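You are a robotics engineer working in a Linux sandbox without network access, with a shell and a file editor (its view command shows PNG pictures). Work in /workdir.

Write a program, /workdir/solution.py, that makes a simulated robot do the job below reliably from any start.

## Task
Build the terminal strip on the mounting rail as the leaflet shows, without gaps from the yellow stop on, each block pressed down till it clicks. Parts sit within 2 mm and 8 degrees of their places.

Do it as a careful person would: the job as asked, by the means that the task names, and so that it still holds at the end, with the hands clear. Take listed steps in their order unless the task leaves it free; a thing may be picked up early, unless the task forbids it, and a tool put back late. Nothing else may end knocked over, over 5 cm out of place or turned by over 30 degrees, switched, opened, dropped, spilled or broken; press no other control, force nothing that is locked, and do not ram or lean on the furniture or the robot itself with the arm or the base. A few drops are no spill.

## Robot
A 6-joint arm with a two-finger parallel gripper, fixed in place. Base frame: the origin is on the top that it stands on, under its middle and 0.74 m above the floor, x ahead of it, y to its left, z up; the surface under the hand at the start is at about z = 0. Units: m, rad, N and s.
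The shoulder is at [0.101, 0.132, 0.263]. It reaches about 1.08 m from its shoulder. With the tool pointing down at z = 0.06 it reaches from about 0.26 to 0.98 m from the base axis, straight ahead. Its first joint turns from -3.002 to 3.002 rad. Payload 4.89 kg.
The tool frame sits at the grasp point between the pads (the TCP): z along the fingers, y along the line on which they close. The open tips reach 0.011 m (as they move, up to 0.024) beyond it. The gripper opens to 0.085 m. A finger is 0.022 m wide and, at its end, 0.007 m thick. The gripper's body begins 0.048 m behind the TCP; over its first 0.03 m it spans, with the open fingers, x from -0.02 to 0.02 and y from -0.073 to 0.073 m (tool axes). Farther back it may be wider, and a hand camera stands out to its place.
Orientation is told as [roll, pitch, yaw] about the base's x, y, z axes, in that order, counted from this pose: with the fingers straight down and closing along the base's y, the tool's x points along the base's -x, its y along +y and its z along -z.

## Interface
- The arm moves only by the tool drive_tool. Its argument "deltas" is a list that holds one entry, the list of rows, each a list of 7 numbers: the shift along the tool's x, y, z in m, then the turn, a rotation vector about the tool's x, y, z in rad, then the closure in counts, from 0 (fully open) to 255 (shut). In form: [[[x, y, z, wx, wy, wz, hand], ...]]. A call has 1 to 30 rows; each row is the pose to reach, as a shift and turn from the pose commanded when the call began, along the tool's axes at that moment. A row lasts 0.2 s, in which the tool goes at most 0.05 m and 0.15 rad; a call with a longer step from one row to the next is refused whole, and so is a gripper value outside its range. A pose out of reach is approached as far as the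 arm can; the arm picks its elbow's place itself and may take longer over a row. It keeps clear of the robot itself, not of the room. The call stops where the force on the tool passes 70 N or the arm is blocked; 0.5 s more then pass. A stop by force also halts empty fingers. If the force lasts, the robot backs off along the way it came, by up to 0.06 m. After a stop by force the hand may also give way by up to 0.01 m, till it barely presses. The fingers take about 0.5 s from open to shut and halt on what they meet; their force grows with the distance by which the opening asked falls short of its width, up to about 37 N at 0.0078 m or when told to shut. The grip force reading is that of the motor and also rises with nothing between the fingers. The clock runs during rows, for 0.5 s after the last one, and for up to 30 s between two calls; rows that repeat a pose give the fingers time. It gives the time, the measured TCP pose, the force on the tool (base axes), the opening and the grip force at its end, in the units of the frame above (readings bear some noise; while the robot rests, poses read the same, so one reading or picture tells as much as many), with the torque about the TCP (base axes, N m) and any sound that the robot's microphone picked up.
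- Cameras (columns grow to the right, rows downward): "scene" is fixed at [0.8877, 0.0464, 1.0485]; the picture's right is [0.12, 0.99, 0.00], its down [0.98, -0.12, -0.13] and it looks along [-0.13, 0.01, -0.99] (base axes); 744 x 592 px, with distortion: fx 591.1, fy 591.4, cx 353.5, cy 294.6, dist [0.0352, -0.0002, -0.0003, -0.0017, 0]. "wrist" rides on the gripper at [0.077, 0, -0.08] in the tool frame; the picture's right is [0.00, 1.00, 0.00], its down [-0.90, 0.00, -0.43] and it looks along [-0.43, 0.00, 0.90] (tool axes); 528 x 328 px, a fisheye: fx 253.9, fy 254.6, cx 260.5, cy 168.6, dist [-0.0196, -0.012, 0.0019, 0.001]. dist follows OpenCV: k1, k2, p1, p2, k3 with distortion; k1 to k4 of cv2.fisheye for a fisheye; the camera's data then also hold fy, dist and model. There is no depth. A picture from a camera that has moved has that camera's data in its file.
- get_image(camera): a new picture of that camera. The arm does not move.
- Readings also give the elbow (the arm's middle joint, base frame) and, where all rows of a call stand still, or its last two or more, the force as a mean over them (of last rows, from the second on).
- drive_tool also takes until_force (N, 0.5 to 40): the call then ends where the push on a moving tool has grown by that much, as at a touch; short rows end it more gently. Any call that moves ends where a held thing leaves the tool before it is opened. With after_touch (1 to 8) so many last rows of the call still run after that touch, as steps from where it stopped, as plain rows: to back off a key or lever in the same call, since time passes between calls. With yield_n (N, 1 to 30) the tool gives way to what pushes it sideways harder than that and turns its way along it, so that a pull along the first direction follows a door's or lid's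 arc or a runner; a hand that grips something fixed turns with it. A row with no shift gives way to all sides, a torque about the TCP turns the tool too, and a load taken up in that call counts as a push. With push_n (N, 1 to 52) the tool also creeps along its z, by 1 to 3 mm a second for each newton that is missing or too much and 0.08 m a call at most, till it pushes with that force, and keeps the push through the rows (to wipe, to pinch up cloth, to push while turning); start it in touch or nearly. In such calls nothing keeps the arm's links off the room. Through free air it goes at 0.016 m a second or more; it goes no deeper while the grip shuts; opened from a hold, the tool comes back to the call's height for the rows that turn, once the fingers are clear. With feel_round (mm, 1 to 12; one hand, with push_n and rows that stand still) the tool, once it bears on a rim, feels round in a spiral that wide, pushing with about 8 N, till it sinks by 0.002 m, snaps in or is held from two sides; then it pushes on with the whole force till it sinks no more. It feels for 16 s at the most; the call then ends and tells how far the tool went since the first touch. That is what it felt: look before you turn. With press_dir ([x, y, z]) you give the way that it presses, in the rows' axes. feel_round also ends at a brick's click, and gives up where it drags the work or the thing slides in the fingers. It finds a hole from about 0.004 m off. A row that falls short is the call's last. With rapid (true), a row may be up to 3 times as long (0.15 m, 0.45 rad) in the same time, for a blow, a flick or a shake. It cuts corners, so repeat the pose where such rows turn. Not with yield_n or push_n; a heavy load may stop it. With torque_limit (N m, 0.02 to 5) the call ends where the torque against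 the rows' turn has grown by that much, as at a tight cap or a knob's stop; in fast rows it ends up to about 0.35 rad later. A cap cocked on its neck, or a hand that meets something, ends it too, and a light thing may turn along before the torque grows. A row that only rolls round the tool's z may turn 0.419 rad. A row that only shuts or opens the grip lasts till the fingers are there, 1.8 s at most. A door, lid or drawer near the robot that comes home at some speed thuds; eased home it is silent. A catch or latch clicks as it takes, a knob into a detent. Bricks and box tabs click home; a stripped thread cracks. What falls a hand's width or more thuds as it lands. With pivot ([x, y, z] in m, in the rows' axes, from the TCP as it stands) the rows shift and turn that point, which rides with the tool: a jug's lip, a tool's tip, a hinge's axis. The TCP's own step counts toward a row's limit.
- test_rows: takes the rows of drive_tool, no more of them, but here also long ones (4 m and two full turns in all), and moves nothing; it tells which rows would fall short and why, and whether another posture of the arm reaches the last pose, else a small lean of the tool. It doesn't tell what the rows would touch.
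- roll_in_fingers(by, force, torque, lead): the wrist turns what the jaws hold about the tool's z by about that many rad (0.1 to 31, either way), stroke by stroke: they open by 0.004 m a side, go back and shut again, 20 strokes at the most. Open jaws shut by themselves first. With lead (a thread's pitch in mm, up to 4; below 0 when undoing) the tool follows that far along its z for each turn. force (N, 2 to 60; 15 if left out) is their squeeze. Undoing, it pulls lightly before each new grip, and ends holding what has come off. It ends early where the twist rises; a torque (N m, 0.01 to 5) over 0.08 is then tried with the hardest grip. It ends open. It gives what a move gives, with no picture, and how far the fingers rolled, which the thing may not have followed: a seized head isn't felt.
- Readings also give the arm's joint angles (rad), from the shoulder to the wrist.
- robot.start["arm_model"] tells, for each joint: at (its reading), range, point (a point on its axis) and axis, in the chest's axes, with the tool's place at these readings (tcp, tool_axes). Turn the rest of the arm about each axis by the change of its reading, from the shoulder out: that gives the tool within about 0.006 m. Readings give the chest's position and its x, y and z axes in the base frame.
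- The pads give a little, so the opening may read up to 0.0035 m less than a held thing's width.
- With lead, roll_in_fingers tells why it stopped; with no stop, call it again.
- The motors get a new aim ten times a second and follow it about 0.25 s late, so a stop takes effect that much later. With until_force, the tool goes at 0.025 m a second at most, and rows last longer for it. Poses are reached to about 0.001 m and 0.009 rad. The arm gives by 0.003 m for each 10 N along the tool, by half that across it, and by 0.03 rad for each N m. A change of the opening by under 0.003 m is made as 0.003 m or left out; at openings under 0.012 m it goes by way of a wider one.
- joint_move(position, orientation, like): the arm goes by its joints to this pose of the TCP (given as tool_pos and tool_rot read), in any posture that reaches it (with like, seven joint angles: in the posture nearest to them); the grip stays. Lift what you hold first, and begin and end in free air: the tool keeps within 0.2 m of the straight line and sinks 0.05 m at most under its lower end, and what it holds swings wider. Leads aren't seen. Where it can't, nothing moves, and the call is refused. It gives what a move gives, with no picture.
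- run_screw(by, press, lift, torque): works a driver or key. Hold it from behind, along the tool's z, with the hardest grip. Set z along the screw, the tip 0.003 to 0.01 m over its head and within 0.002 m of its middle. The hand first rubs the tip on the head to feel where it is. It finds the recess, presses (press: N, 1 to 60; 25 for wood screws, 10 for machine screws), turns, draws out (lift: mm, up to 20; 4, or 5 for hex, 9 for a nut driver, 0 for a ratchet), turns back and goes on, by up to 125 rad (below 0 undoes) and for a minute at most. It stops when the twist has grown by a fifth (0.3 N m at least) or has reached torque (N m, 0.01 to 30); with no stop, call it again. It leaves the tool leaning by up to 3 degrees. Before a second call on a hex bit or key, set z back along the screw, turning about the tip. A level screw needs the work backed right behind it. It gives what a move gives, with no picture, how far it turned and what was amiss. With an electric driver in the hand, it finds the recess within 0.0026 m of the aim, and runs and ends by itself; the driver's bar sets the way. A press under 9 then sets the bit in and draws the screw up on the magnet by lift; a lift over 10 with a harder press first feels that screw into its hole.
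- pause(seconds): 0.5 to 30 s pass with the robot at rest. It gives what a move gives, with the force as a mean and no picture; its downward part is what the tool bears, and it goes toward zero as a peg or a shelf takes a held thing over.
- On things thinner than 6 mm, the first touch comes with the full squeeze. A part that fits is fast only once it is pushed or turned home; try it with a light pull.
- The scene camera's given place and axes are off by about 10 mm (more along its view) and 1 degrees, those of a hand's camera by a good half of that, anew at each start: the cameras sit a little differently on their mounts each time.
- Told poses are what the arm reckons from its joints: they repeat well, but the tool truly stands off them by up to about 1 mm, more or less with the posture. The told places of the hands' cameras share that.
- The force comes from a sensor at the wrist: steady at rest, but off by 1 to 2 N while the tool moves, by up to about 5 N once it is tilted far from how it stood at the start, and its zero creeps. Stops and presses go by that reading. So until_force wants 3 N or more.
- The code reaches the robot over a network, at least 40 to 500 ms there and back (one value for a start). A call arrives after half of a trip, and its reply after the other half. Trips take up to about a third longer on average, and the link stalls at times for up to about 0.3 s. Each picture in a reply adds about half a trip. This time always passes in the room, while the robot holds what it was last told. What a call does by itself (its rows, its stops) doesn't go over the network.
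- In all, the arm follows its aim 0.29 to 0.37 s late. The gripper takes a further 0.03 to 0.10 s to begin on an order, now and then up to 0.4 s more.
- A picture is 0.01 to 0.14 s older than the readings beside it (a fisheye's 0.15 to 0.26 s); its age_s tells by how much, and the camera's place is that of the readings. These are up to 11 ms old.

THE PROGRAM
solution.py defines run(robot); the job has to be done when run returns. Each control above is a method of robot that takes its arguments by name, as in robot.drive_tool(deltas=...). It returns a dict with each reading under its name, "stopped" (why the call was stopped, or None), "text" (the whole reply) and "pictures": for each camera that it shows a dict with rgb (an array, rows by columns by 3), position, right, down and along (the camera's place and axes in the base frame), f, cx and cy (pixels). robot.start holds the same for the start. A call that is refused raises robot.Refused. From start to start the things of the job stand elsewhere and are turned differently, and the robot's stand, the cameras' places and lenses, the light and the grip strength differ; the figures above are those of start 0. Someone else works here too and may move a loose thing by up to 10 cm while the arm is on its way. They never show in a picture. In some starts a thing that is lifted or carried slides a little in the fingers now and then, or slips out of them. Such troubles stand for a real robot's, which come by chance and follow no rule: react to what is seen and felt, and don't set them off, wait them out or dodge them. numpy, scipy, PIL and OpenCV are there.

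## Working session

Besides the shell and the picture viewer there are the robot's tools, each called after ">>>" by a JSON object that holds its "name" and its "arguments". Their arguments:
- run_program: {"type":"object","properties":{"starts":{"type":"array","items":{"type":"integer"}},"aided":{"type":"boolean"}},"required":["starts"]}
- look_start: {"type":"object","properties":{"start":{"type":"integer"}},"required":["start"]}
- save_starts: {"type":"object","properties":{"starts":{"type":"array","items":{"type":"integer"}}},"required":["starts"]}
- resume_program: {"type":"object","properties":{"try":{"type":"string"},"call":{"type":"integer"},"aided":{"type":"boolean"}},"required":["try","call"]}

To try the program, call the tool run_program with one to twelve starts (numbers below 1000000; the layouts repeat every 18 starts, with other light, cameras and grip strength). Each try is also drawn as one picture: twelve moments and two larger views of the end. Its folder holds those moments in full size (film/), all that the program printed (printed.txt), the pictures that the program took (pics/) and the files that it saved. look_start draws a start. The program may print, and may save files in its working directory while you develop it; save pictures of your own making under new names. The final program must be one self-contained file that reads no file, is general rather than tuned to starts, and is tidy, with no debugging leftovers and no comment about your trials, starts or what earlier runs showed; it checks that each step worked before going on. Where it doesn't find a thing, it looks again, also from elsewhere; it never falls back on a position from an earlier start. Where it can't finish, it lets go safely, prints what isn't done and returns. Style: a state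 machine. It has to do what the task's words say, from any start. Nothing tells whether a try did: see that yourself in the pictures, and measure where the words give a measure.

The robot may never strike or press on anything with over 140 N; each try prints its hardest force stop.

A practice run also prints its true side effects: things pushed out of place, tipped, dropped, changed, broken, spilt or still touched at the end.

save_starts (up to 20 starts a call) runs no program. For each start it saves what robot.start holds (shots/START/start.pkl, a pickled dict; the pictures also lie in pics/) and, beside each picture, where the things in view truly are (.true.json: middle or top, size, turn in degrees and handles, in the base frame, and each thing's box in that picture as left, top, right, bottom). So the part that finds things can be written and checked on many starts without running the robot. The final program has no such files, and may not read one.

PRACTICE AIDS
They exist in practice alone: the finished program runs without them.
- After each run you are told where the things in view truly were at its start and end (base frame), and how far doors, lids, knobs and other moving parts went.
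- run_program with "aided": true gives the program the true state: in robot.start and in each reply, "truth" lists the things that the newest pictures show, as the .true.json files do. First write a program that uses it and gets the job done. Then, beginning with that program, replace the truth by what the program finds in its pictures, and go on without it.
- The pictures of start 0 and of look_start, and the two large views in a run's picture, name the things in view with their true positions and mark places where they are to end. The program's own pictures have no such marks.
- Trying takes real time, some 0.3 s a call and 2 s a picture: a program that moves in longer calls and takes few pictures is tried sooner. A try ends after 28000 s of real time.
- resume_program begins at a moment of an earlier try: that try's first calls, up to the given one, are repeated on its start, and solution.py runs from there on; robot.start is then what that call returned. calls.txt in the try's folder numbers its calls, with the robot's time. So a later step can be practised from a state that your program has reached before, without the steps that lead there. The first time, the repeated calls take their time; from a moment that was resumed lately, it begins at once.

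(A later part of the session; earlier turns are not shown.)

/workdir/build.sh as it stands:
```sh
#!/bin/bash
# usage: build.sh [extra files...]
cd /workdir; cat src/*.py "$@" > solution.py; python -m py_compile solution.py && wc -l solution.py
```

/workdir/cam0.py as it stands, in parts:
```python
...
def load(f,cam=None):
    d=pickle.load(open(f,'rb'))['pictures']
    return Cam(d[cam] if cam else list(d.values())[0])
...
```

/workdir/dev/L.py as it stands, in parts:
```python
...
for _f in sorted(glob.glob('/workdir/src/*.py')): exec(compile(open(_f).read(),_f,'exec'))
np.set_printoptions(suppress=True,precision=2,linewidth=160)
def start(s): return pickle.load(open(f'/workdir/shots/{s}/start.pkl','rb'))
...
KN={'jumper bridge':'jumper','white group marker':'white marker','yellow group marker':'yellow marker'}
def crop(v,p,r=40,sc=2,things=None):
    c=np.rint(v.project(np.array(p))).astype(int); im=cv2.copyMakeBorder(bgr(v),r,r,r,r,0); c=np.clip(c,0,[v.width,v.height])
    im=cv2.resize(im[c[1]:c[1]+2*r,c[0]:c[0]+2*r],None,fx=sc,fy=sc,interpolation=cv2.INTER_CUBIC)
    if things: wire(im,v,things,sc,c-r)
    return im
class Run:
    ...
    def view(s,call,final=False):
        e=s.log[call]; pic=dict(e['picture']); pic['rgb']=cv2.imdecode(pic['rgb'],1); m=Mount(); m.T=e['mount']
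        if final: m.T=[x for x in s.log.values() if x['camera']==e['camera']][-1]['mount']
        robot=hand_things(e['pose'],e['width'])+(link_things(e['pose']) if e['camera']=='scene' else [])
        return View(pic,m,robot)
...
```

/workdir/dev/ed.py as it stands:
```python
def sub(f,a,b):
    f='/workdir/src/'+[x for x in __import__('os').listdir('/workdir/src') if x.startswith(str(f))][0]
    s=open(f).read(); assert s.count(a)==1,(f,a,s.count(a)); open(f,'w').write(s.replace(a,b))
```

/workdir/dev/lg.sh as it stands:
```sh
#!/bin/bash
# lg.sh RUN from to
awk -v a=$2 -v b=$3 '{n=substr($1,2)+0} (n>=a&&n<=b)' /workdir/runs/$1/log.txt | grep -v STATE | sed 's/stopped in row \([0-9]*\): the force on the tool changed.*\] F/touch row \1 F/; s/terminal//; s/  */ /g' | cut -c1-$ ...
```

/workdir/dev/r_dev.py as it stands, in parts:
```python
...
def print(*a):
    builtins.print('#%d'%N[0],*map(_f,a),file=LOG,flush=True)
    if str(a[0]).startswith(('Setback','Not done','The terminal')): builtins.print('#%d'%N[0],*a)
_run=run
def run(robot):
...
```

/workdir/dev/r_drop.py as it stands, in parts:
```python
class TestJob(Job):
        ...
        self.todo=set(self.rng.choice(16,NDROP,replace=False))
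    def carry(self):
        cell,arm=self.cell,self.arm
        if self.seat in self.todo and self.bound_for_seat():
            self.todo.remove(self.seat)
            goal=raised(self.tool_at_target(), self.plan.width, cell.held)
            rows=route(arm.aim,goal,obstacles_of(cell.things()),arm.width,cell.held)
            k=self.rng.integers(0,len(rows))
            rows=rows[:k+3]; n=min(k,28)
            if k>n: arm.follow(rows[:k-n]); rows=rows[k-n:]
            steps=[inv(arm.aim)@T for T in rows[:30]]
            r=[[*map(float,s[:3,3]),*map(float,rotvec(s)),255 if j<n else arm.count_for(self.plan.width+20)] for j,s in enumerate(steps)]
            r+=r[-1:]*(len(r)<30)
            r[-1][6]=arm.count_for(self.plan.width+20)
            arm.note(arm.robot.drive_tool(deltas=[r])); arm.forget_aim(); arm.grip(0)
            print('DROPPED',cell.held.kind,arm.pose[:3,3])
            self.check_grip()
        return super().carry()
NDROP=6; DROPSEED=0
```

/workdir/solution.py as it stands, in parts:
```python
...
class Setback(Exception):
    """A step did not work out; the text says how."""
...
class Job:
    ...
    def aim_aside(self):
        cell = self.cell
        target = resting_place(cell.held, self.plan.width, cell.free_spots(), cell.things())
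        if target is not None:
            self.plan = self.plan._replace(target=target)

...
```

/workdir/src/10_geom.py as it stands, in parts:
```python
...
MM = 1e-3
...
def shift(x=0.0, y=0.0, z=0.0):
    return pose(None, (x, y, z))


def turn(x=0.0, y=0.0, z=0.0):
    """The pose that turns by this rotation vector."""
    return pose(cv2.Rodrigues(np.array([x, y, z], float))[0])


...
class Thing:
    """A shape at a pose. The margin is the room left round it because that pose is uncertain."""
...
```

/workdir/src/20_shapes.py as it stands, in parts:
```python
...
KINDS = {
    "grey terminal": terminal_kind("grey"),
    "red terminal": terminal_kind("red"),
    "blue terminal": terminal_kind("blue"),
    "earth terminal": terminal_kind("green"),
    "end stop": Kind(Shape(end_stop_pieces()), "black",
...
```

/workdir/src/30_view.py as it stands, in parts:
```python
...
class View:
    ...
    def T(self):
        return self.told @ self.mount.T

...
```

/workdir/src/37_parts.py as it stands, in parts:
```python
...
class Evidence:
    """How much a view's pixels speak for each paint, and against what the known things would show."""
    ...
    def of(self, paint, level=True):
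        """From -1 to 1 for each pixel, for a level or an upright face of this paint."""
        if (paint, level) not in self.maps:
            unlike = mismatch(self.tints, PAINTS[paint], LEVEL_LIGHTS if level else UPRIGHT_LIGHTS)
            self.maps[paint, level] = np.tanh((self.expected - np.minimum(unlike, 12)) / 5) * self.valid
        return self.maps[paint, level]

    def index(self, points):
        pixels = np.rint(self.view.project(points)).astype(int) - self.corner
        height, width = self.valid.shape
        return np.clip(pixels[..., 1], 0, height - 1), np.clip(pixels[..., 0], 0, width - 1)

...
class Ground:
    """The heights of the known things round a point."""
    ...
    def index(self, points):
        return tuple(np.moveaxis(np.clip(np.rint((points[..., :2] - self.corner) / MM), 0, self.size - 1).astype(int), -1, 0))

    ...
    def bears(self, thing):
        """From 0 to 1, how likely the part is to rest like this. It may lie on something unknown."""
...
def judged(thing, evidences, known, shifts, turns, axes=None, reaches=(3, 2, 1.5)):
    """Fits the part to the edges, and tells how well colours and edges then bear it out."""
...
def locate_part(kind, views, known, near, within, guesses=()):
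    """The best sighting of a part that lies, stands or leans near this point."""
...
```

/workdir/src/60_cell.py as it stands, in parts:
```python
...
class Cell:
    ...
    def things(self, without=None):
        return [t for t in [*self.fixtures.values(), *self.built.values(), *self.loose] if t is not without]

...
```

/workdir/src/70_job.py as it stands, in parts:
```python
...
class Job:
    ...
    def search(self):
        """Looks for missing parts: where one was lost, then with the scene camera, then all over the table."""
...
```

```bash
cd /workdir && sed -i -E 's/^(\s*)print\("(measure|sight|  board|scene|glimpse|examined|hint|STATE|inspect|shove|shoved|plan|gripped|held|sunk|push|felt|pressed|plug)"/\1trace("\2"/' src/*.py && sed -i 's/^_run=run/trace=print\n_run=run/' dev/r_dev.py && sed -i 's/^np.set_printoptions(suppress=True,precision=2,linewidth=160)/&\ndef trace(*a): pass/' dev/L.py && cat > dev/t.py <<'E'
from ed import sub
sub(70,"        return self.carry\n\n    def bound_for_seat","        return self.bring\n\n    def bound_for_seat")
sub(70,"    def carry(self):","    def bring(self):")
sub(70,"            self.aim_aside()\n        return self.carry","            self.aim_aside()\n        return self.bring")
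sub('00',"import contextlib",'''"""Builds the terminal strip on the mounting rail.

Models of the board, the trays and the parts are fitted to the pictures. For each seat of the strip, in
the leaflet's order, the state machine (class Job) then goes through

    choose -> inspect -> pick -> bring -> click_in or plug_in -> release -> check_plug -> note_seated

A step that does not work out raises a Setback. The hand then draws back, a lost part is searched for,
and a part that lies badly is set down anew or pushed into the open.
"""

import contextlib''')
E
python dev/t.py; sed -i 's/def carry(self)/def bring(self)/; s/super().carry()/super().bring()/' dev/r_drop.py
cat > final.sh <<'E'
#!/bin/bash
cd /workdir; cat src/*.py | grep -v '^\s*trace(' > solution.py; python -m py_compile solution.py && wc -l solution.py
E
chmod +x final.sh; grep -n "print(" src/*.py | cut -c1-110; ./build.sh dev/r_dev.py
```

```text
src/70_job.py:31:                print(f"Setback: {setback}")
src/70_job.py:382:        print("Not done. Still to be fitted: " + (", ".join(left) or "nothing, but the last 
src/70_job.py:387:        print("The terminal strip is built.")
2150 solution.py
```

>>> {"name": "run_program", "arguments": {"starts": [54,55,56,57,58,59,60,61,62], "aided": true}}

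```text
start 54: the program ran to its end; ended at 669 s after 389 calls; force stops 0; side effects: none; picture: runs/029_start54/film.png
truly, at the start (base frame, m): jumper bridge middle [0.441, -0.195, 0.014], turned 70.0 degrees; white group marker middle [0.646, -0.019, 0.009], turned 57.0 degrees; jumper bridge middle [0.767, 0.192, 0.014], turned -69.0 degrees; yellow group marker middle [0.885, 0.421, 0.015], turned -147.0 degrees; end stop middle [0.482, -0.122, 0.03], turned 57.0 degrees; grey terminal middle [0.531, -0.049, 0.033], turned 57.0 degrees; grey terminal middle [0.587, -0.138, 0.033], turned 57.0 degrees; grey terminal middle [0.796, 0.316, 0.033], turned 45.0 degrees; earth terminal middle [0.507, -0.086, 0.033], turned 57.0 degrees; partition plate middle [0.863, 0.247, 0.037], turned 45.0 degrees; red terminal middle [0.611, -0.102, 0.033], turned 57.0 degrees; red terminal middle [0.765, 0.285, 0.033], turned 45.0 degrees; blue terminal middle [0.555, -0.012, 0.033], turned 57.0 degrees; blue terminal middle [0.827, 0.346, 0.033], turned 45.0 degrees; earth terminal middle [0.859, 0.377, 0.033], turned 45.0 degrees; end stop middle [0.895, 0.278, 0.03], turned 45.0 degrees
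truly, at the end (base frame, m): jumper bridge middle [0.704, 0.124, 0.072], turned -134.0 degrees; white group marker middle [0.637, 0.058, 0.067], turned 45.0 degrees; jumper bridge middle [0.687, 0.107, 0.072], turned -134.0 degrees; yellow group marker middle [0.726, 0.145, 0.067], turned -135.0 degrees; end stop middle [0.726, 0.146, 0.044], turned 45.0 degrees; grey terminal middle [0.654, 0.074, 0.046], turned 45.0 degrees; grey terminal middle [0.663, 0.083, 0.046], turned 45.0 degrees; grey terminal middle [0.646, 0.066, 0.046], turned 45.0 degrees; earth terminal middle [0.672, 0.092, 0.046], turned 45.0 degrees; partition plate middle [0.677, 0.097, 0.051], turned 45.0 degrees; red terminal middle [0.692, 0.112, 0.046], turned 45.0 degrees; red terminal middle [0.683, 0.103, 0.046], turned 45.0 degrees; blue terminal middle [0.709, 0.129, 0.046], turned 45.0 degrees; blue terminal middle [0.7, 0.12, 0.046], turned 45.0 degrees; earth terminal middle [0.718, 0.138, 0.046], turned 45.0 degrees; end stop middle [0.638, 0.058, 0.044], turned 45.0 degrees
#130 Setback: the earth terminal is not between the jaws
#389 The terminal strip is built.

start 55: the program ran to its end; ended at 889 s after 438 calls; force stops 0; side effects: none; picture: runs/029_start55/film.png
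truly, at the start (base frame, m): jumper bridge middle [0.755, 0.691, 0.011], turned 35.0 degrees; white group marker middle [0.643, 0.452, 0.015], turned -167.0 degrees; jumper bridge middle [0.416, 0.248, 0.014], turned -36.0 degrees; yellow group marker middle [0.482, 0.301, 0.013], turned 135.0 degrees; end stop middle [0.705, 0.661, 0.03], turned -134.0 degrees; grey terminal middle [0.644, 0.598, 0.033], turned -134.0 degrees; grey terminal middle [0.605, 0.696, 0.033], turned -134.0 degrees; grey terminal middle [0.363, 0.161, 0.033], turned -157.0 degrees; earth terminal middle [0.674, 0.63, 0.033], turned -134.0 degrees; partition plate middle [0.326, 0.249, 0.037], turned -157.0 degrees; red terminal middle [0.574, 0.664, 0.033], turned -134.0 degrees; red terminal middle [0.404, 0.178, 0.033], turned -157.0 degrees; blue terminal middle [0.613, 0.566, 0.033], turned -134.0 degrees; blue terminal middle [0.323, 0.144, 0.033], turned -157.0 degrees; earth terminal middle [0.282, 0.127, 0.033], turned -157.0 degrees; end stop middle [0.286, 0.232, 0.03], turned -157.0 degrees
truly, at the end (base frame, m): jumper bridge middle [0.498, 0.37, 0.072], turned -135.0 degrees; white group marker middle [0.564, 0.437, 0.067], turned -135.0 degrees; jumper bridge middle [0.515, 0.388, 0.072], turned 45.0 degrees; yellow group marker middle [0.477, 0.349, 0.067], turned 45.0 degrees; end stop middle [0.477, 0.349, 0.044], turned -135.0 degrees; grey terminal middle [0.556, 0.429, 0.046], turned -135.0 degrees; grey terminal middle [0.539, 0.412, 0.046], turned 45.0 degrees; grey terminal middle [0.548, 0.421, 0.046], turned -135.0 degrees; earth terminal middle [0.531, 0.403, 0.046], turned -135.0 degrees; partition plate middle [0.525, 0.397, 0.051], turned -135.0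 degrees; red terminal middle [0.51, 0.383, 0.046], turned -135.0 degrees; red terminal middle [0.519, 0.392, 0.046], turned -135.0 degrees; blue terminal middle [0.502, 0.374, 0.046], turned -135.0 degrees; blue terminal middle [0.493, 0.366, 0.046], turned -135.0 degrees; earth terminal middle [0.484, 0.357, 0.046], turned 45.0 degrees; end stop middle [0.564, 0.437, 0.044], turned -135.0 degrees
#125 Setback: the move was stopped: stopped in row 8: the held thing left the tool; the commanded pose is now the measured one
#438 The terminal strip is built.

start 56: the program ran to its end; ended at 658 s after 364 calls; force stops 0; side effects: none; picture: runs/029_start56/film.png
truly, at the start (base frame, m): jumper bridge middle [0.848, -0.43, 0.014], turned 35.0 degrees; white group marker middle [0.446, -0.436, 0.015], turned 72.0 degrees; jumper bridge middle [0.381, -0.223, 0.014], turned 178.0 degrees; yellow group marker middle [0.573, -0.271, 0.015], turned -137.0 degrees; end stop middle [0.798, -0.488, 0.03], turned 170.0 degrees; grey terminal middle [0.712, -0.473, 0.033], turned 170.0 degrees; grey terminal middle [0.771, -0.386, 0.033], turned 170.0 degrees; grey terminal middle [0.247, -0.512, 0.033], turned 170.0 degrees; earth terminal middle [0.755, -0.48, 0.033], turned 170.0 degrees; partition plate middle [0.263, -0.418, 0.037], turned 170.0 degrees; red terminal middle [0.728, -0.378, 0.033], turned 170.0 degrees; red terminal middle [0.29, -0.52, 0.033], turned 170.0 degrees; blue terminal middle [0.668, -0.465, 0.033], turned 170.0 degrees; blue terminal middle [0.204, -0.505, 0.033], turned 170.0 degrees; earth terminal middle [0.16, -0.497, 0.033], turned 170.0 degrees; end stop middle [0.22, -0.41, 0.03], turned 170.0 degrees
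truly, at the end (base frame, m): jumper bridge middle [0.488, -0.34, 0.072], turned 0.0 degrees; white group marker middle [0.558, -0.34, 0.067], turned 0.0 degrees; jumper bridge middle [0.464, -0.34, 0.072], turned -180.0 degrees; yellow group marker middle [0.434, -0.34, 0.067], turned 180.0 degrees; end stop middle [0.558, -0.34, 0.044], turned 180.0 degrees; grey terminal middle [0.547, -0.34, 0.046], turned 180.0 degrees; grey terminal middle [0.535, -0.34, 0.046], turned 180.0 degrees; grey terminal middle [0.523, -0.34, 0.046], turned 180.0 degrees; earth terminal middle [0.51, -0.34, 0.046], turned 180.0 degrees; partition plate middle [0.502, -0.34, 0.051], turned -180.0 degrees; red terminal middle [0.494, -0.34, 0.046], turned -180.0 degrees; red terminal middle [0.482, -0.34, 0.046], turned -180.0 degrees; blue terminal middle [0.47, -0.34, 0.046], turned -180.0 degrees; blue terminal middle [0.457, -0.34, 0.046], turned -180.0 degrees; earth terminal middle [0.445, -0.34, 0.046], turned 180.0 degrees; end stop middle [0.434, -0.34, 0.044], turned -180.0 degrees
#318 Setback: the white marker is not where it was
#364 The terminal strip is built.

start 57: the program ran to its end; ended at 593 s after 359 calls; force stops 0; side effects: none; picture: runs/029_start57/film.png
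truly, at the start (base frame, m): jumper bridge middle [0.683, 0.667, 0.022], turned 177.0 degrees; white group marker middle [0.657, 0.374, 0.015], turned -10.0 degrees; jumper bridge middle [0.406, 0.356, 0.014], turned 151.0 degrees; yellow group marker middle [0.532, 0.306, 0.015], turned 21.0 degrees; end stop middle [0.739, 0.608, 0.03], turned -120.0 degrees; grey terminal middle [0.695, 0.531, 0.033], turned -120.0 degrees; grey terminal middle [0.633, 0.617, 0.033], turned -120.0 degrees; grey terminal middle [0.389, 0.196, 0.033], turned -136.0 degrees; earth terminal middle [0.717, 0.569, 0.033], turned -120.0 degrees; partition plate middle [0.323, 0.266, 0.037], turned -136.0 degrees; red terminal middle [0.612, 0.578, 0.033], turned -120.0 degrees; red terminal middle [0.421, 0.226, 0.033], turned -136.0 degrees; blue terminal middle [0.673, 0.493, 0.033], turned -120.0 degrees; blue terminal middle [0.357, 0.166, 0.033], turned -136.0 degrees; earth terminal middle [0.325, 0.135, 0.033], turned -136.0 degrees; end stop middle [0.291, 0.235, 0.03], turned -136.0 degrees
truly, at the end (base frame, m): jumper bridge middle [0.498, 0.371, 0.072], turned -135.0 degrees; white group marker middle [0.564, 0.438, 0.067], turned 45.0 degrees; jumper bridge middle [0.515, 0.388, 0.072], turned 45.0 degrees; yellow group marker middle [0.477, 0.349, 0.067], turned 45.0 degrees; end stop middle [0.476, 0.349, 0.044], turned -135.0 degrees; grey terminal middle [0.556, 0.429, 0.046], turned -135.0 degrees; grey terminal middle [0.548, 0.421, 0.046], turned -135.0 degrees; grey terminal middle [0.539, 0.412, 0.046], turned -135.0 degrees; earth terminal middle [0.53, 0.403, 0.046], turned -135.0 degrees; partition plate middle [0.525, 0.398, 0.051], turned -135.0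 degrees; red terminal middle [0.519, 0.392, 0.046], turned -135.0 degrees; red terminal middle [0.51, 0.383, 0.046], turned -135.0 degrees; blue terminal middle [0.502, 0.375, 0.046], turned -135.0 degrees; blue terminal middle [0.493, 0.366, 0.046], turned -135.0 degrees; earth terminal middle [0.484, 0.357, 0.046], turned -135.0 degrees; end stop middle [0.564, 0.437, 0.044], turned -135.0 degrees
#359 The terminal strip is built.

start 58: the program ran to its end; ended at 646 s after 363 calls; force stops 0; side effects: none; picture: runs/029_start58/film.png
truly, at the start (base frame, m): jumper bridge middle [0.585, 0.487, 0.014], turned 100.0 degrees; white group marker middle [0.445, 0.339, 0.015], turned -102.0 degrees; jumper bridge middle [0.551, 0.216, 0.014], turned -62.0 degrees; yellow group marker middle [0.506, 0.439, 0.015], turned 174.0 degrees; end stop middle [0.798, 0.628, 0.03], turned -119.0 degrees; grey terminal middle [0.755, 0.551, 0.033], turned -119.0 degrees; grey terminal middle [0.693, 0.636, 0.033], turned -119.0 degrees; grey terminal middle [0.411, 0.161, 0.033], turned -142.0 degrees; earth terminal middle [0.777, 0.589, 0.033], turned -119.0 degrees; partition plate middle [0.352, 0.237, 0.037], turned -142.0 degrees; red terminal middle [0.671, 0.597, 0.033], turned -119.0 degrees; red terminal middle [0.446, 0.188, 0.033], turned -142.0 degrees; blue terminal middle [0.734, 0.512, 0.033], turned -119.0 degrees; blue terminal middle [0.376, 0.134, 0.033], turned -142.0 degrees; earth terminal middle [0.341, 0.107, 0.033], turned -142.0 degrees; end stop middle [0.317, 0.21, 0.03], turned -142.0 degrees
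truly, at the end (base frame, m): jumper bridge middle [0.55, 0.353, 0.072], turned 45.0 degrees; white group marker middle [0.6, 0.402, 0.067], turned -136.0 degrees; jumper bridge middle [0.533, 0.335, 0.072], turned 45.0 degrees; yellow group marker middle [0.512, 0.314, 0.067], turned -135.0 degrees; end stop middle [0.512, 0.314, 0.044], turned -134.0 degrees; grey terminal middle [0.583, 0.385, 0.046], turned -135.0 degrees; grey terminal middle [0.592, 0.394, 0.046], turned -135.0 degrees; grey terminal middle [0.574, 0.377, 0.046], turned -135.0 degrees; earth terminal middle [0.52, 0.322, 0.046], turned -135.0 degrees; partition plate middle [0.56, 0.362, 0.051], turned -135.0 degrees; red terminal middle [0.554, 0.356, 0.046], turned -136.0 degrees; red terminal middle [0.546, 0.348, 0.046], turned -135.0 degrees; blue terminal middle [0.537, 0.339, 0.046], turned -135.0 degrees; blue terminal middle [0.528, 0.331, 0.046], turned -136.0 degrees; earth terminal middle [0.566, 0.368, 0.046], turned -135.0 degrees; end stop middle [0.6, 0.402, 0.044], turned -135.0 degrees
#363 The terminal strip is built.

start 59: the program ran to its end; ended at 684 s after 361 calls; force stops 0; side effects: none; picture: runs/029_start59/film.png
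truly, at the start (base frame, m): jumper bridge middle [0.276, -0.812, 0.014], turned -118.0 degrees; white group marker middle [0.29, -0.574, 0.015], turned -137.0 degrees; jumper bridge middle [0.337, -0.451, 0.014], turned -163.0 degrees; yellow group marker middle [0.422, -0.337, 0.015], turned -55.0 degrees; end stop middle [0.464, -0.868, 0.03], turned 95.0 degrees; grey terminal middle [0.456, -0.78, 0.033], turned 95.0 degrees; grey terminal middle [0.555, -0.816, 0.033], turned 95.0 degrees; grey terminal middle [0.34, -0.306, 0.033], turned 124.0 degrees; earth terminal middle [0.46, -0.824, 0.033], turned 95.0 degrees; partition plate middle [0.419, -0.252, 0.037], turned 124.0 degrees; red terminal middle [0.552, -0.772, 0.033], turned 95.0 degrees; red terminal middle [0.365, -0.342, 0.033], turned 124.0 degrees; blue terminal middle [0.452, -0.737, 0.033], turned 95.0 degrees; blue terminal middle [0.315, -0.27, 0.033], turned 124.0 degrees; earth terminal middle [0.29, -0.234, 0.033], turned 124.0 degrees; end stop middle [0.394, -0.216, 0.03], turned 124.0 degrees
truly, at the end (base frame, m): jumper bridge middle [0.41, -0.538, 0.072], turned -90.0 degrees; white group marker middle [0.41, -0.608, 0.067], turned -90.0 degrees; jumper bridge middle [0.41, -0.514, 0.072], turned 90.0 degrees; yellow group marker middle [0.411, -0.484, 0.067], turned -90.0 degrees; end stop middle [0.41, -0.484, 0.044], turned 90.0 degrees; grey terminal middle [0.41, -0.597, 0.046], turned 90.0 degrees; grey terminal middle [0.41, -0.572, 0.046], turned 90.0 degrees; grey terminal middle [0.41, -0.585, 0.046], turned 90.0 degrees; earth terminal middle [0.41, -0.495, 0.046], turned 90.0 degrees; partition plate middle [0.41, -0.552, 0.051], turned 90.0 degrees; red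 terminal middle [0.41, -0.532, 0.046], turned 90.0 degrees; red terminal middle [0.41, -0.544, 0.046], turned 90.0 degrees; blue terminal middle [0.41, -0.519, 0.046], turned 90.0 degrees; blue terminal middle [0.41, -0.507, 0.046], turned 90.0 degrees; earth terminal middle [0.41, -0.56, 0.046], turned -90.0 degrees; end stop middle [0.41, -0.608, 0.044], turned 90.0 degrees
#361 The terminal strip is built.

start 60: the program ran to its end; ended at 668 s after 355 calls; force stops 0; side effects: none; picture: runs/029_start60/film.png
truly, at the start (base frame, m): jumper bridge middle [0.544, -0.271, 0.014], turned -47.0 degrees; white group marker middle [0.417, -0.107, 0.015], turned 155.0 degrees; jumper bridge middle [0.651, -0.309, 0.014], turned -34.0 degrees; yellow group marker middle [0.78, -0.15, 0.015], turned -60.0 degrees; end stop middle [0.601, 0.114, 0.03], turned -61.0 degrees; grey terminal middle [0.643, 0.037, 0.033], turned -61.0 degrees; grey terminal middle [0.538, 0.029, 0.033], turned -61.0 degrees; grey terminal middle [0.87, -0.289, 0.033], turned -54.0 degrees; earth terminal middle [0.622, 0.075, 0.033], turned -61.0 degrees; partition plate middle [0.793, -0.345, 0.037], turned -54.0 degrees; red terminal middle [0.559, -0.009, 0.033], turned -61.0 degrees; red terminal middle [0.844, -0.253, 0.033], turned -54.0 degrees; blue terminal middle [0.665, -0.002, 0.033], turned -61.0 degrees; blue terminal middle [0.896, -0.324, 0.033], turned -54.0 degrees; earth terminal middle [0.922, -0.36, 0.033], turned -54.0 degrees; end stop middle [0.819, -0.381, 0.03], turned -54.0 degrees
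truly, at the end (base frame, m): jumper bridge middle [0.673, -0.192, 0.072], turned -45.0 degrees; white group marker middle [0.624, -0.142, 0.067], turned 135.0 degrees; jumper bridge middle [0.69, -0.209, 0.072], turned -45.0 degrees; yellow group marker middle [0.712, -0.23, 0.067], turned -45.0 degrees; end stop middle [0.712, -0.23, 0.044], turned -45.0 degrees; grey terminal middle [0.649, -0.168, 0.046], turned -44.0 degrees; grey terminal middle [0.64, -0.159, 0.046], turned -45.0 degrees; grey terminal middle [0.632, -0.15, 0.046], turned -45.0 degrees; earth terminal middle [0.657, -0.176, 0.046], turned -45.0 degrees; partition plate middle [0.663, -0.182, 0.051], turned -45.0 degrees; red terminal middle [0.678, -0.196, 0.046], turned -45.0 degrees; red terminal middle [0.669, -0.188, 0.046], turned -45.0 degrees; blue terminal middle [0.695, -0.214, 0.046], turned -45.0 degrees; blue terminal middle [0.686, -0.205, 0.046], turned -46.0 degrees; earth terminal middle [0.704, -0.222, 0.046], turned -45.0 degrees; end stop middle [0.624, -0.143, 0.044], turned -45.0 degrees
#355 The terminal strip is built.

start 61: the program ran to its end; ended at 646 s after 370 calls; force stops 0; side effects: none; picture: runs/029_start61/film.png
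truly, at the start (base frame, m): jumper bridge middle [0.197, -0.419, 0.014], turned 38.0 degrees; white group marker middle [0.62, -0.49, 0.015], turned 80.0 degrees; jumper bridge middle [0.826, -0.556, 0.014], turned 7.0 degrees; yellow group marker middle [0.925, -0.322, 0.015], turned -156.0 degrees; end stop middle [0.252, -0.448, 0.03], turned 8.0 degrees; grey terminal middle [0.339, -0.435, 0.033], turned 8.0 degrees; grey terminal middle [0.309, -0.537, 0.033], turned 8.0 degrees; grey terminal middle [0.777, -0.354, 0.033], turned -8.0 degrees; earth terminal middle [0.295, -0.442, 0.033], turned 8.0 degrees; partition plate middle [0.764, -0.449, 0.037], turned -8.0 degrees; red terminal middle [0.353, -0.53, 0.033], turned 8.0 degrees; red terminal middle [0.734, -0.348, 0.033], turned -8.0 degrees; blue terminal middle [0.382, -0.429, 0.033], turned 8.0 degrees; blue terminal middle [0.821, -0.36, 0.033], turned -8.0 degrees; earth terminal middle [0.865, -0.366, 0.033], turned -8.0 degrees; end stop middle [0.808, -0.455, 0.03], turned -8.0 degrees
truly, at the end (base frame, m): jumper bridge middle [0.562, -0.41, 0.072], turned 0.0 degrees; white group marker middle [0.492, -0.41, 0.067], turned 0.0 degrees; jumper bridge middle [0.586, -0.41, 0.072], turned -1.0 degrees; yellow group marker middle [0.616, -0.41, 0.067], turned 179.0 degrees; end stop middle [0.616, -0.41, 0.044], turned 0.0 degrees; grey terminal middle [0.503, -0.41, 0.046], turned 0.0 degrees; grey terminal middle [0.527, -0.41, 0.046], turned -1.0 degrees; grey terminal middle [0.515, -0.41, 0.046], turned 0.0 degrees; earth terminal middle [0.605, -0.41, 0.046], turned 0.0 degrees; partition plate middle [0.548, -0.41, 0.051], turned 0.0 degrees; red terminal middle [0.568, -0.41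, 0.046], turned 0.0 degrees; red terminal middle [0.556, -0.41, 0.046], turned 0.0 degrees; blue terminal middle [0.593, -0.41, 0.046], turned 0.0 degrees; blue terminal middle [0.58, -0.41, 0.046], turned 0.0 degrees; earth terminal middle [0.54, -0.41, 0.046], turned 0.0 degrees; end stop middle [0.492, -0.41, 0.044], turned 1.0 degrees
#268 Setback: the end stop is not between the jaws
#370 The terminal strip is built.

start 62: the program ran to its end; ended at 684 s after 358 calls; force stops 0; side effects: none; picture: runs/029_start62/film.png
truly, at the start (base frame, m): jumper bridge middle [0.699, 0.386, 0.014], turned -32.0 degrees; white group marker middle [0.555, 0.503, 0.015], turned 44.0 degrees; jumper bridge middle [0.448, 0.346, 0.014], turned 129.0 degrees; yellow group marker middle [0.607, 0.237, 0.015], turned -146.0 degrees; end stop middle [0.727, 0.615, 0.03], turned -142.0 degrees; grey terminal middle [0.658, 0.561, 0.033], turned -142.0 degrees; grey terminal middle [0.633, 0.663, 0.033], turned -142.0 degrees; grey terminal middle [0.439, 0.133, 0.033], turned -154.0 degrees; earth terminal middle [0.692, 0.588, 0.033], turned -142.0 degrees; partition plate middle [0.397, 0.22, 0.037], turned -154.0 degrees; red terminal middle [0.598, 0.636, 0.033], turned -142.0 degrees; red terminal middle [0.478, 0.152, 0.033], turned -154.0 degrees; blue terminal middle [0.623, 0.533, 0.033], turned -142.0 degrees; blue terminal middle [0.399, 0.114, 0.033], turned -154.0 degrees; earth terminal middle [0.359, 0.095, 0.033], turned -154.0 degrees; end stop middle [0.358, 0.201, 0.03], turned -154.0 degrees
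truly, at the end (base frame, m): jumper bridge middle [0.533, 0.335, 0.072], turned 45.0 degrees; white group marker middle [0.6, 0.402, 0.067], turned 45.0 degrees; jumper bridge middle [0.551, 0.352, 0.072], turned -135.0 degrees; yellow group marker middle [0.512, 0.314, 0.067], turned -135.0 degrees; end stop middle [0.512, 0.314, 0.044], turned -135.0 degrees; grey terminal middle [0.592, 0.394, 0.046], turned -135.0 degrees; grey terminal middle [0.575, 0.377, 0.046], turned -135.0 degrees; grey terminal middle [0.583, 0.385, 0.046], turned -135.0 degrees; earth terminal middle [0.566, 0.368, 0.046], turned -135.0 degrees; partition plate middle [0.56, 0.362, 0.051], turned -135.0 degrees; red terminal middle [0.546, 0.348, 0.046], turned -135.0 degrees; red terminal middle [0.554, 0.356, 0.046], turned -135.0 degrees; blue terminal middle [0.537, 0.339, 0.046], turned -135.0 degrees; blue terminal middle [0.528, 0.33, 0.046], turned -134.0 degrees; earth terminal middle [0.52, 0.322, 0.046], turned -135.0 degrees; end stop middle [0.6, 0.402, 0.044], turned -135.0 degrees
#358 The terminal strip is built.
```

```bash
cd /workdir; ls runs/029_start56 runs/029_start56/film | head -40; dev/lg.sh 029_start56 314 335 140 | grep -v "push\|reply.*touch\|sunk"; echo; dev/lg.sh 029_start55 115 225 140 | grep -v "push\|reply.*touch\|sunk\|INHAND\|held\|gripped" | head -70
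```

```text
runs/029_start56:
board.pkl
calls.txt
film
film.png
log.txt
pics
printed.txt
solution.py
views.pkl

runs/029_start56/film:
00_0s.png
01_20s.png
02_60s.png
03_94s.png
04_126s.png
05_159s.png
06_211s.png
07_264s.png
08_330s.png
09_409s.png
10_535s.png
11_658s.png
#316 TRUTH jumper bridge [0.463, -0.34, 0.072] -180 0
#316 plug 13 [ 0.119 0.521 -0.001] 0.023 0.00017 0.839 0.721
#318 inspect white marker [-2.25 -7.08 0.02] 0.0179 6.19e-05 0.468 0.321
#318 Setback: the white marker is not where it was
#321 plug 14 [-1.73 4.69 -0. ] 0.0129 0 -0.344 0.0514
#321 hint white 0.469 [ 0.449 -0.435 0.012]
#323 glimpse white marker [ 0.454 -0.437 0.019] 0.000171 0.894 0.755 []
#325 examined white marker [ 0.446 -0.436 0.013] [0.038 0.006 0.999] 0.000253 0.463 0.693
#325 plan white marker 9 [ 0. -0. 46.44] 0.0382 0.00206 1.41 [ 0.559 -0.34 0.052] 1
#328 gripped 9.3 [-0.19 -0.12 0.74]
#332 INHAND white group marker [ 0.6 -0.2 -1. ] tilt 2 0
#332 held white marker [0.003 0.001 1.214] 0.59 0.0511 0.574
#335 felt [-1.6 0.33 5.71] [-1.83 0.49 -0.4 ]

#119 inspect grey [-0.245 -0.13 -0.003] 0.000178 0.000409 0.24 0.806
#119 plan grey 28.4 [ 7.1 0. 61.12] 0.000571 0.000451 1.73 [0.54 0.412 0.022] 1
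#129 TRUTH grey [0.482, 0.577, 0.026] -139 131
#129 hint grey 0.262 [0.527 0.406 0.046]
#131 glimpse grey [0.534 0.402 0.069] 5.41e-06 -0.0756 0.194 []
#131 hint grey 0.165 [0.488 0.614 0.015]
#133 glimpse grey [0.482 0.578 0.028] 5.82e-05 0.209 0.26 []
#135 examined grey [0.482 0.578 0.025] [-0.009 0.747 -0.664] 0.000463 0.556 0.636
#135 plan grey 11.8 [ 0. 16.55 22. ] 0.727 0 19.7 [0.322 0.421 0.028] 2.22e-16
#150 TRUTH grey [0.339, 0.438, 0.028] -45 90
#150 inspect grey [-0.076 -0.321 0. ] 0.00106 0.000406 0.757 0.738
#150 plan grey 11.8 [ 0. 6.21 56.16] 1.05 0.524 13.5 [0.382 0.566 0. ] 1
#164 TRUTH grey [0.381, 0.566, 0.025] 0 0
#164 inspect grey [-0.937 0.195 -0.002] 0.00744 0.000588 0.488 0.733
#164 plan grey 28.4 [ 7.1 0. 61.12] 0.000997 0.000451 1.76 [0.54 0.412 0.022] 1
#178 reply 376 ['heard: snap'] F [-7.5, -4.0, 19.6] w 0.0281
#184 inspect earth [ 0.199 -0.227 -0.003] 0.0014 0.000936 0.685 0.865
#184 plan earth 28.4 [ 7.1 0. 61.12] 0.000587 0.000451 1.72 [0.531 0.403 0.022] 1
#200 reply 410 ['heard: snap'] F [-5.7, -3.8, 17.5] w 0.0281
#206 inspect partition plate [-0.272 0.071 -0.001] 0.00266 0.00104 0.877 0.872
#206 plan partition plate 34 [ 0.1 0. 63.13] 0.000919 0.000451 2.22 [0.525 0.398 0.022] 1
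#220 reply 443 ['heard: snap'] F [-8.9, -3.4, 20.4] w 0.034
```

```bash
cd /workdir && grep -h "white" runs/029_start56/log.txt | cut -c1-150 | head; grep -h "examined white" runs/029*/log.txt | cut -c1-120; cat > dev/t.py <<'E'
from t_noway import *
import re
R=Run('029_start56'); ims=[]; p=[0.446,-0.436,0.015]
calls=[int(l[1:].split()[0]) for l in open(R.dir+'/log.txt') if re.search('(glimpse|examined|inspect) white',l)]
for call in calls[:5]:
    v=R.view(call); th=[t for t in R.things(min(k for k in R.log if k>call+1)) if t.kind=='white marker']
    ims.append(np.vstack([crop(v,p,45,3),crop(v,p,45,3,th)]))
cv2.imwrite('v/a.png',np.hstack(ims))
E
python dev/t.py
```

```text
#37 hint white 0.439 [ 0.437 -0.44   0.013]
#39 glimpse white marker [ 0.454 -0.433  0.016] 0.000204 0.857 0.791 []
#41 examined white marker [ 0.453 -0.433  0.016] [ 0.423  0.001 -0.906] 0.000266 0.627 0.715
#318 inspect white marker [-2.25 -7.08  0.02] 0.0179 6.19e-05 0.468 0.321
#318 Setback: the white marker is not where it was
#321 hint white 0.469 [ 0.449 -0.435  0.012]
#323 glimpse white marker [ 0.454 -0.437  0.019] 0.000171 0.894 0.755 []
#325 examined white marker [ 0.446 -0.436  0.013] [0.038 0.006 0.999] 0.000253 0.463 0.693
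#325 plan white marker 9 [ 0.   -0.   46.44] 0.0382 0.00206 1.41 [ 0.559 -0.34   0.052] 1
#332    INHAND white group marker [ 0.6 -0.2 -1. ] tilt 2 0
#30 examined white marker [ 0.646 -0.019  0.007] [0.977 0.209 0.031] 0.000783 0.856 0.793
#43 examined white marker [0.643 0.451 0.014] [-0.015 -0.002  1.   ] 0.000371 0.715 0.624
#41 examined white marker [ 0.453 -0.433  0.016] [ 0.423  0.001 -0.906] 0.000266 0.627 0.715
#325 examined white marker [ 0.446 -0.436  0.013] [0.038 0.006 0.999] 0.000253 0.463 0.693
#41 examined white marker [0.656 0.374 0.014] [-0.002 -0.002  1.   ] 0.000402 0.712 0.566
#42 examined white marker [0.445 0.338 0.014] [0.001 0.001 1.   ] 0.000447 0.599 0.666
#41 examined white marker [ 0.29  -0.574  0.015] [ 0.002 -0.001  1.   ] 0.000453 0.625 0.654
#42 examined white marker [ 0.418 -0.107  0.014] [-0.001  0.001  1.   ] 0.000416 0.845 0.515
#42 examined white marker [ 0.62  -0.49   0.014] [0.002 0.001 1.   ] 0.000373 0.637 0.615
#41 examined white marker [0.555 0.503 0.014] [-0. -0.  1.] 0.000368 0.638 0.564
```

View /workdir/v/a.png

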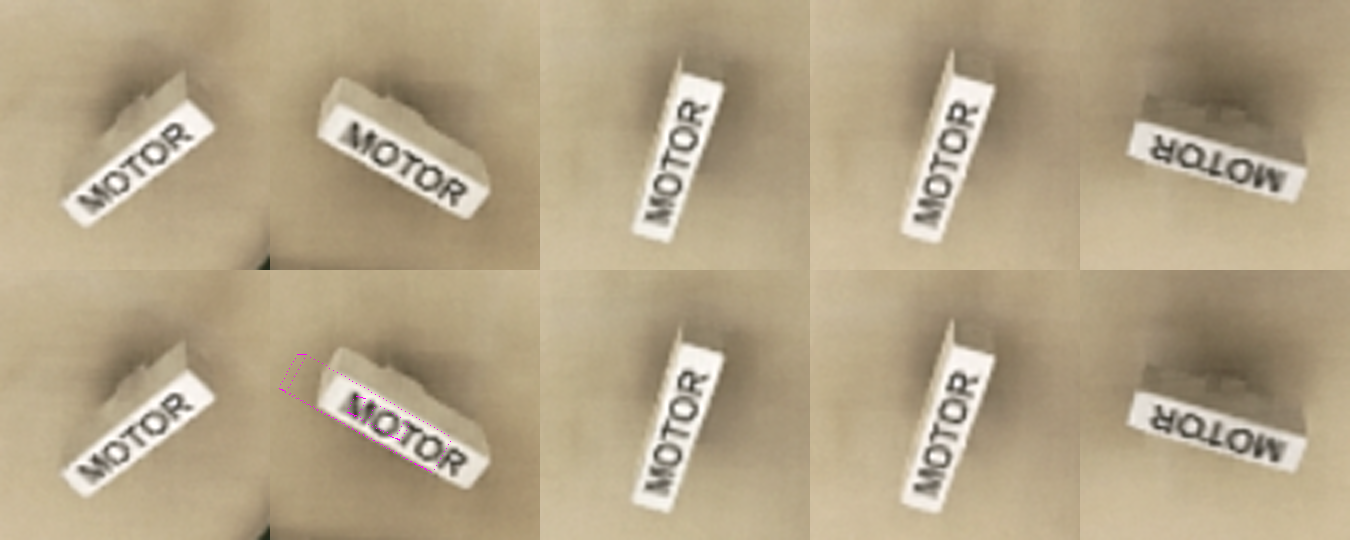

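```bash
cd /workdir && cat > dev/t.py <<'E'
from t_noway import *
R=Run('029_start56'); K='white marker'; sh=KINDS[K].shape
Tt=shift(0.446,-0.436,0)@turn(z=np.radians(72))
ims=[]
for a,b in ((39,41),(323,325)):
    views=[R.view(a),R.view(b)]; known=[t for t in R.things(b) if t.kind!=K]; p=carry(Tt,sh.middle)
    g=locate_part(K,views[:1],known,p,0.025); print('glimpse',g.thing.middle*1e3,g.thing.T[2,:3],np.array(g[1:])*[1e3,1,1])
    ev=[Evidence(v,known,p,0.06) for v in views]
    s=judged(Thing(K,sh,Tt),ev,known,(3,3,0.1),(0.001,0.001,0.15),reaches=(4,3,2,1.5)); print('true',s.thing.middle*1e3,np.array(s[1:])*[1e3,1,1],Ground(known,p,0.06).bears(s.thing))
    import builtins
    J=judged
    def spy(*a,**k):
        r=J(*a,**k); print('    ',r.thing.middle*1e3,r.thing.T[2,:3],np.array(r[1:])*[1e3,1,1]); return r
    import L; L.judged=spy
    f=locate_part(K,views,known,g.thing.middle,0.02,[g.thing.T]); L.judged=J
    print('found',f.thing.middle*1e3,f.thing.T[2,:3],np.array(f[1:])*[1e3,1,1])
    for v,e in zip(views,ev):
        m=(np.clip(e.of('white'),-1,1)*127+128).astype(np.uint8); m2=(np.clip(e.of('white',False),-1,1)*127+128).astype(np.uint8)
        h=m.shape[0]//2; cut=lambda x: cv2.cvtColor(cv2.resize(x[h-45:h+45,h-45:h+45],(270,270),interpolation=0),cv2.COLOR_GRAY2BGR)
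        ims.append(np.vstack([crop(v,p,45,3,[f.thing]),cut(m),cut(m2)]))
cv2.imwrite('v/a.png',np.hstack(ims))
E
python dev/t.py
```

```text
glimpse [ 452.6  -433.32   17.12] [ 0.33 -0.01 -0.94] [0.16 0.83 0.7 ]
true [ 446.05 -436.47   14.47] [0.26 0.42 0.54] 0.9999596752021339
     [ 446.01 -436.46   14.48] [-0.  0.  1.] [0.26 0.42 0.54]
     [ 443.46 -430.05   14.55] [ 0. -0. -1.] [0.13 0.33 0.37]
     [ 452.29 -432.95   14.53] [-0. -0. -1.] [0.13 0.34 0.38]
     [ 452.37 -428.15   14.5 ] [ 0.  0. -1.] [0.05 0.27 0.23]
     [ 445.39 -436.91   14.32] [-0.05  0.03  1.  ] [0.27 0.37 0.57]
     [ 452.34 -433.37   17.09] [ 0.34  0.04 -0.94] [0.29 0.61 0.65]
     [ 444.89 -436.92   14.87] [-0.04  0.04  1.  ] [0.26 0.35 0.57]
     [ 442.72 -429.22   14.76] [0.41 0.69 0.6 ] [0.33 0.75 0.68]
     [ 451.98 -438.06   14.01] [ 0.07 -0.51  0.86] [0.22 0.41 0.52]
     [ 450.34 -434.51   22.61] [ 0.51 -0.6  -0.62] [0.23 0.44 0.66]
     [ 446.2  -436.63   13.22] [-0.05  0.    1.  ] [0.29 0.4  0.58]
     [ 450.64 -425.6    16.21] [ 0.73 -0.03  0.68] [0.2  0.09 0.79]
     [ 443.47 -432.12    9.21] [0.08 0.23 0.97] [0.28 0.48 0.56]
     [ 441.01 -429.22   12.87] [0.35 0.59 0.73] [0.34 0.62 0.74]
     [ 451.22 -435.59   22.99] [ 0.28 -0.72 -0.64] [0.32 0.75 0.7 ]
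found [ 446.01 -436.46   14.48] [-0.  0.  1.] [0.26 0.42 0.54]
glimpse [ 447.5  -434.86   14.56] [0.1  0.44 0.89] [0.22 0.89 0.85]
true [ 446.29 -435.5    14.38] [0.23 0.42 0.56] 0.9993745427824658
     [ 446.29 -435.48   14.38] [-0. -0.  1.] [0.23 0.42 0.56]
     [ 452.72 -440.29   19.  ] [0. 1. 0.] [0.04 0.26 0.23]
     [ 443.57 -437.07   19.  ] [-0.  1. -0.] [0.08 0.3  0.39]
     [ 452.62 -438.61   19.  ] [0. 1. 0.] [0.05 0.22 0.32]
     [ 446.43 -436.42   13.4 ] [0.04 0.01 1.  ] [0.34 0.46 0.69]
     [ 447.73 -434.84   14.37] [0.11 0.44 0.89] [0.14 0.32 0.45]
     [ 446.25 -437.67   13.88] [-0.12 -0.02  0.99] [0.28 0.44 0.6 ]
     [ 446.52 -436.7    13.79] [0.06 0.02 1.  ] [0.32 0.44 0.65]
     [ 452.4  -437.47   23.21] [-0.04  0.62 -0.79] [0.12 0.34 0.41]
     [ 447.2  -436.77   14.16] [-0.02  0.44  0.9 ] [0.12 0.34 0.39]
     [ 446.39 -436.62   12.79] [ 0.04 -0.    1.  ] [0.35 0.47 0.71]
found [ 446.43 -436.42   13.4 ] [0.04 0.01 1.  ] [0.25 0.46 0.69]
```

View /workdir/v/a.png

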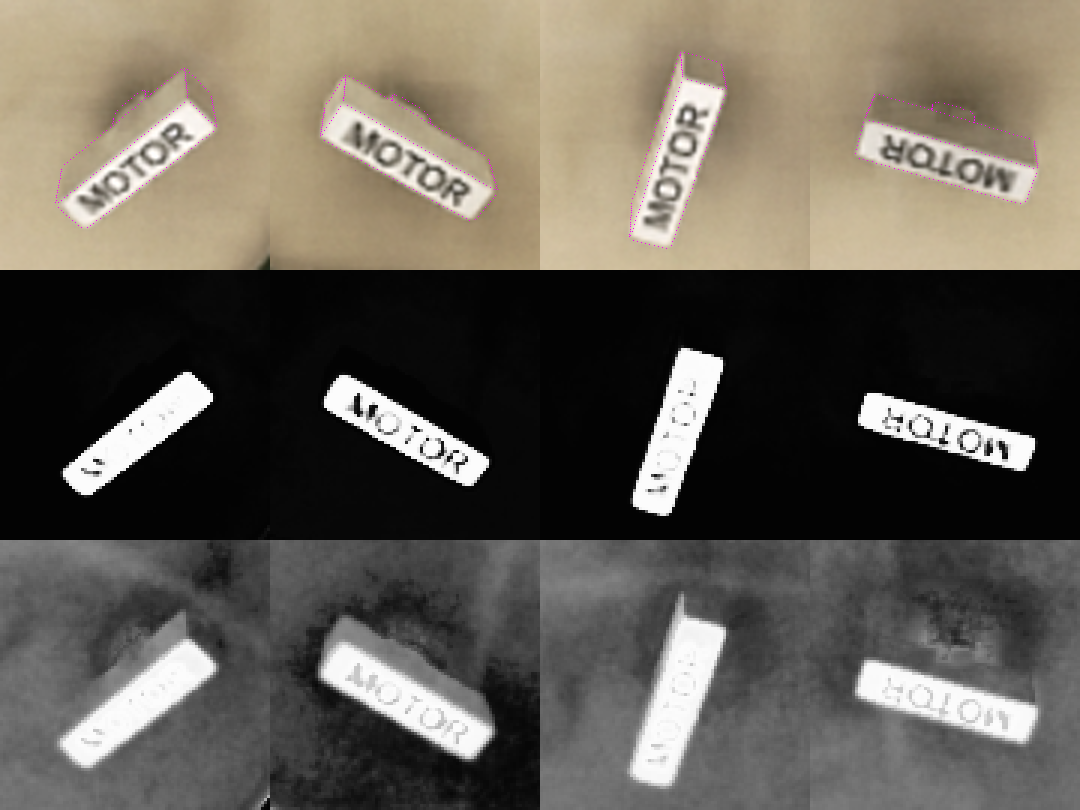

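```bash
cd /workdir && cat > dev/t_exam.py <<'E'
# re-runs every logged examine; error to truth in mm, tilt and yaw
from t_noway import *
import re
out=[]
for name in sys.argv[2:]:
    R=Run(name); g=None
    for line in open(R.dir+'/log.txt'):
        m=re.match(r'#(\d+) (glimpse|examined) ([a-z ]+) \[([^\]]*)\]',line)
        if not m: continue
        call,kind,p=int(m[1]),m[3],np.array(list(map(float,m[4].split())))
        if m[2]=='glimpse': g=call,p; continue
        views=[R.view(g[0]),R.view(call)]
        tr=[t for k in (g[0],call) for t in R.log[k]['truth'] if KN.get(t['name'],t['name'])==kind]
        known=[t for t in R.things(call) if t.kind!=kind or np.linalg.norm(t.middle-p)>0.02]
        a=locate_part(kind,views[:1],known,g[1],0.02)
        s=locate_part(kind,views,known,a.thing.middle,0.02,[a.thing.T])
        t=min(tr,key=lambda t:np.linalg.norm(s.thing.middle-t['centre'])) if tr else dict(centre=np.ones(3),tilt=0)
        out.append((name,call,kind,t['tilt'],round(float(np.linalg.norm(s.thing.middle-t['centre'])*1e3),1),round(float(np.degrees(np.arccos(np.clip(s.thing.T[2,2],-1,1))))-t['tilt'],1),round(float(s.fill),2),round(float(s.support),2)))
pickle.dump(out,open(sys.argv[1],'wb'))
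E
A="029_start54 029_start55 029_start56 029_start57 029_start58 028_start36 025_start5 022_start7 025_start10"; B="029_start59 029_start60 029_start61 029_start62 028_start38 028_start39 028_start50 025_start11 025_start15"
echo "A='$A'; B='$B'" > v/sets.sh
time (python dev/t_exam.py v/e0a.pkl $A & python dev/t_exam.py v/e0b.pkl $B; wait)
```

```text
real	5m36.964s
user	11m7.804s
sys	0m0.952s
```

```bash
cd /workdir && cat > dev/t.py <<'E'
from ed import sub
sub('00',"from scipy.spatial.transform","from scipy.spatial import ConvexHull\nfrom scipy.spatial.transform")
sub(37,"""        return (0.6 + 0.4 / (1 + (afloat / 0.004) ** 2 + (overhang / 0.006) ** 2)) / (1 + (sunk / 0.005) ** 2)
""","""        on_edge = 0
        if np.ptp(self.high[self.index(points)]) < MM:
            on_edge = math.acos(min(1, (-ConvexHull(points).equations[:, 2]).max()))
        unrest = (afloat / 0.004) ** 2 + (overhang / 0.006) ** 2 + (on_edge / 0.05) ** 2
        return (0.6 + 0.4 / (1 + unrest)) / (1 + (sunk / 0.005) ** 2)
""")
E
python dev/t.py; . v/sets.sh; time (python dev/t_exam.py v/e1a.pkl $A & python dev/t_exam.py v/e1b.pkl $B; wait)
cat > dev/t_cmp2.py <<'E'
import pickle,numpy as np,sys
a,b=(sum((pickle.load(open(f'v/e{k}{x}.pkl','rb')) for x in 'ab'),[]) for k in sys.argv[1:3])
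for d in (a,b): print(len(d),'mean err',np.mean([min(x[4],5) for x in d]).round(2),'tilt',np.mean([min(abs(x[5]),10) for x in d]).round(2))
for x,y in zip(a,b):
    if max(x[4],y[4])>2 or max(abs(x[5]),abs(y[5]))>2.5: print(x,y[4:])
E
python dev/t_cmp2.py 0 1
```

```text
156 mean err 0.98 tilt 0.48
156 mean err 0.93 tilt 0.36
('029_start54', 30, 'white marker', 88, 2.1, 0.3, 0.86, 0.79) (2.1, 0.3, 0.86, 0.79)
('029_start54', 42, 'yellow marker', 0, 2.0, 3.2, 0.95, 0.86) (0.7, 0.1, 0.91, 0.68)
('028_start36', 422, 'jumper', 74, 0.6, 5.4, 0.57, 0.64) (0.6, 5.4, 0.57, 0.64)
('028_start36', 499, 'end stop', 0, 3.1, 2.0, 0.55, 0.66) (3.1, 2.0, 0.55, 0.66)
('025_start5', 237, 'partition plate', 0, 2.2, 0.1, 0.95, 0.79) (2.2, 0.1, 0.95, 0.79)
('025_start10', 79, 'grey terminal', 131, 2.1, 2.3, 0.84, 0.46) (2.1, 2.3, 0.84, 0.46)
('029_start61', 34, 'yellow marker', 0, 1.9, 3.3, 0.96, 0.85) (0.7, 0.0, 0.94, 0.64)
('028_start38', 41, 'white marker', 0, 4.7, 32.1, 0.75, 0.78) (0.6, 0.1, 0.55, 0.53)
('028_start39', 58, 'end stop', 51, 0.4, -2.7, 0.45, 0.74) (0.4, -2.7, 0.45, 0.74)
('025_start11', 286, 'jumper', 85, 13.8, 5.0, 0.48, 0.41) (13.8, 5.0, 0.48, 0.41)
('025_start11', 294, 'jumper', 85, 13.9, 4.9, 0.53, 0.39) (13.9, 4.9, 0.53, 0.39)
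('025_start15', 51, 'white marker', 0, 147.5, 27.6, 0.0, 0.11) (162.1, 141.8, -0.08, 0.23)
real	5m46.116s
user	11m26.353s
sys	0m0.860s
```

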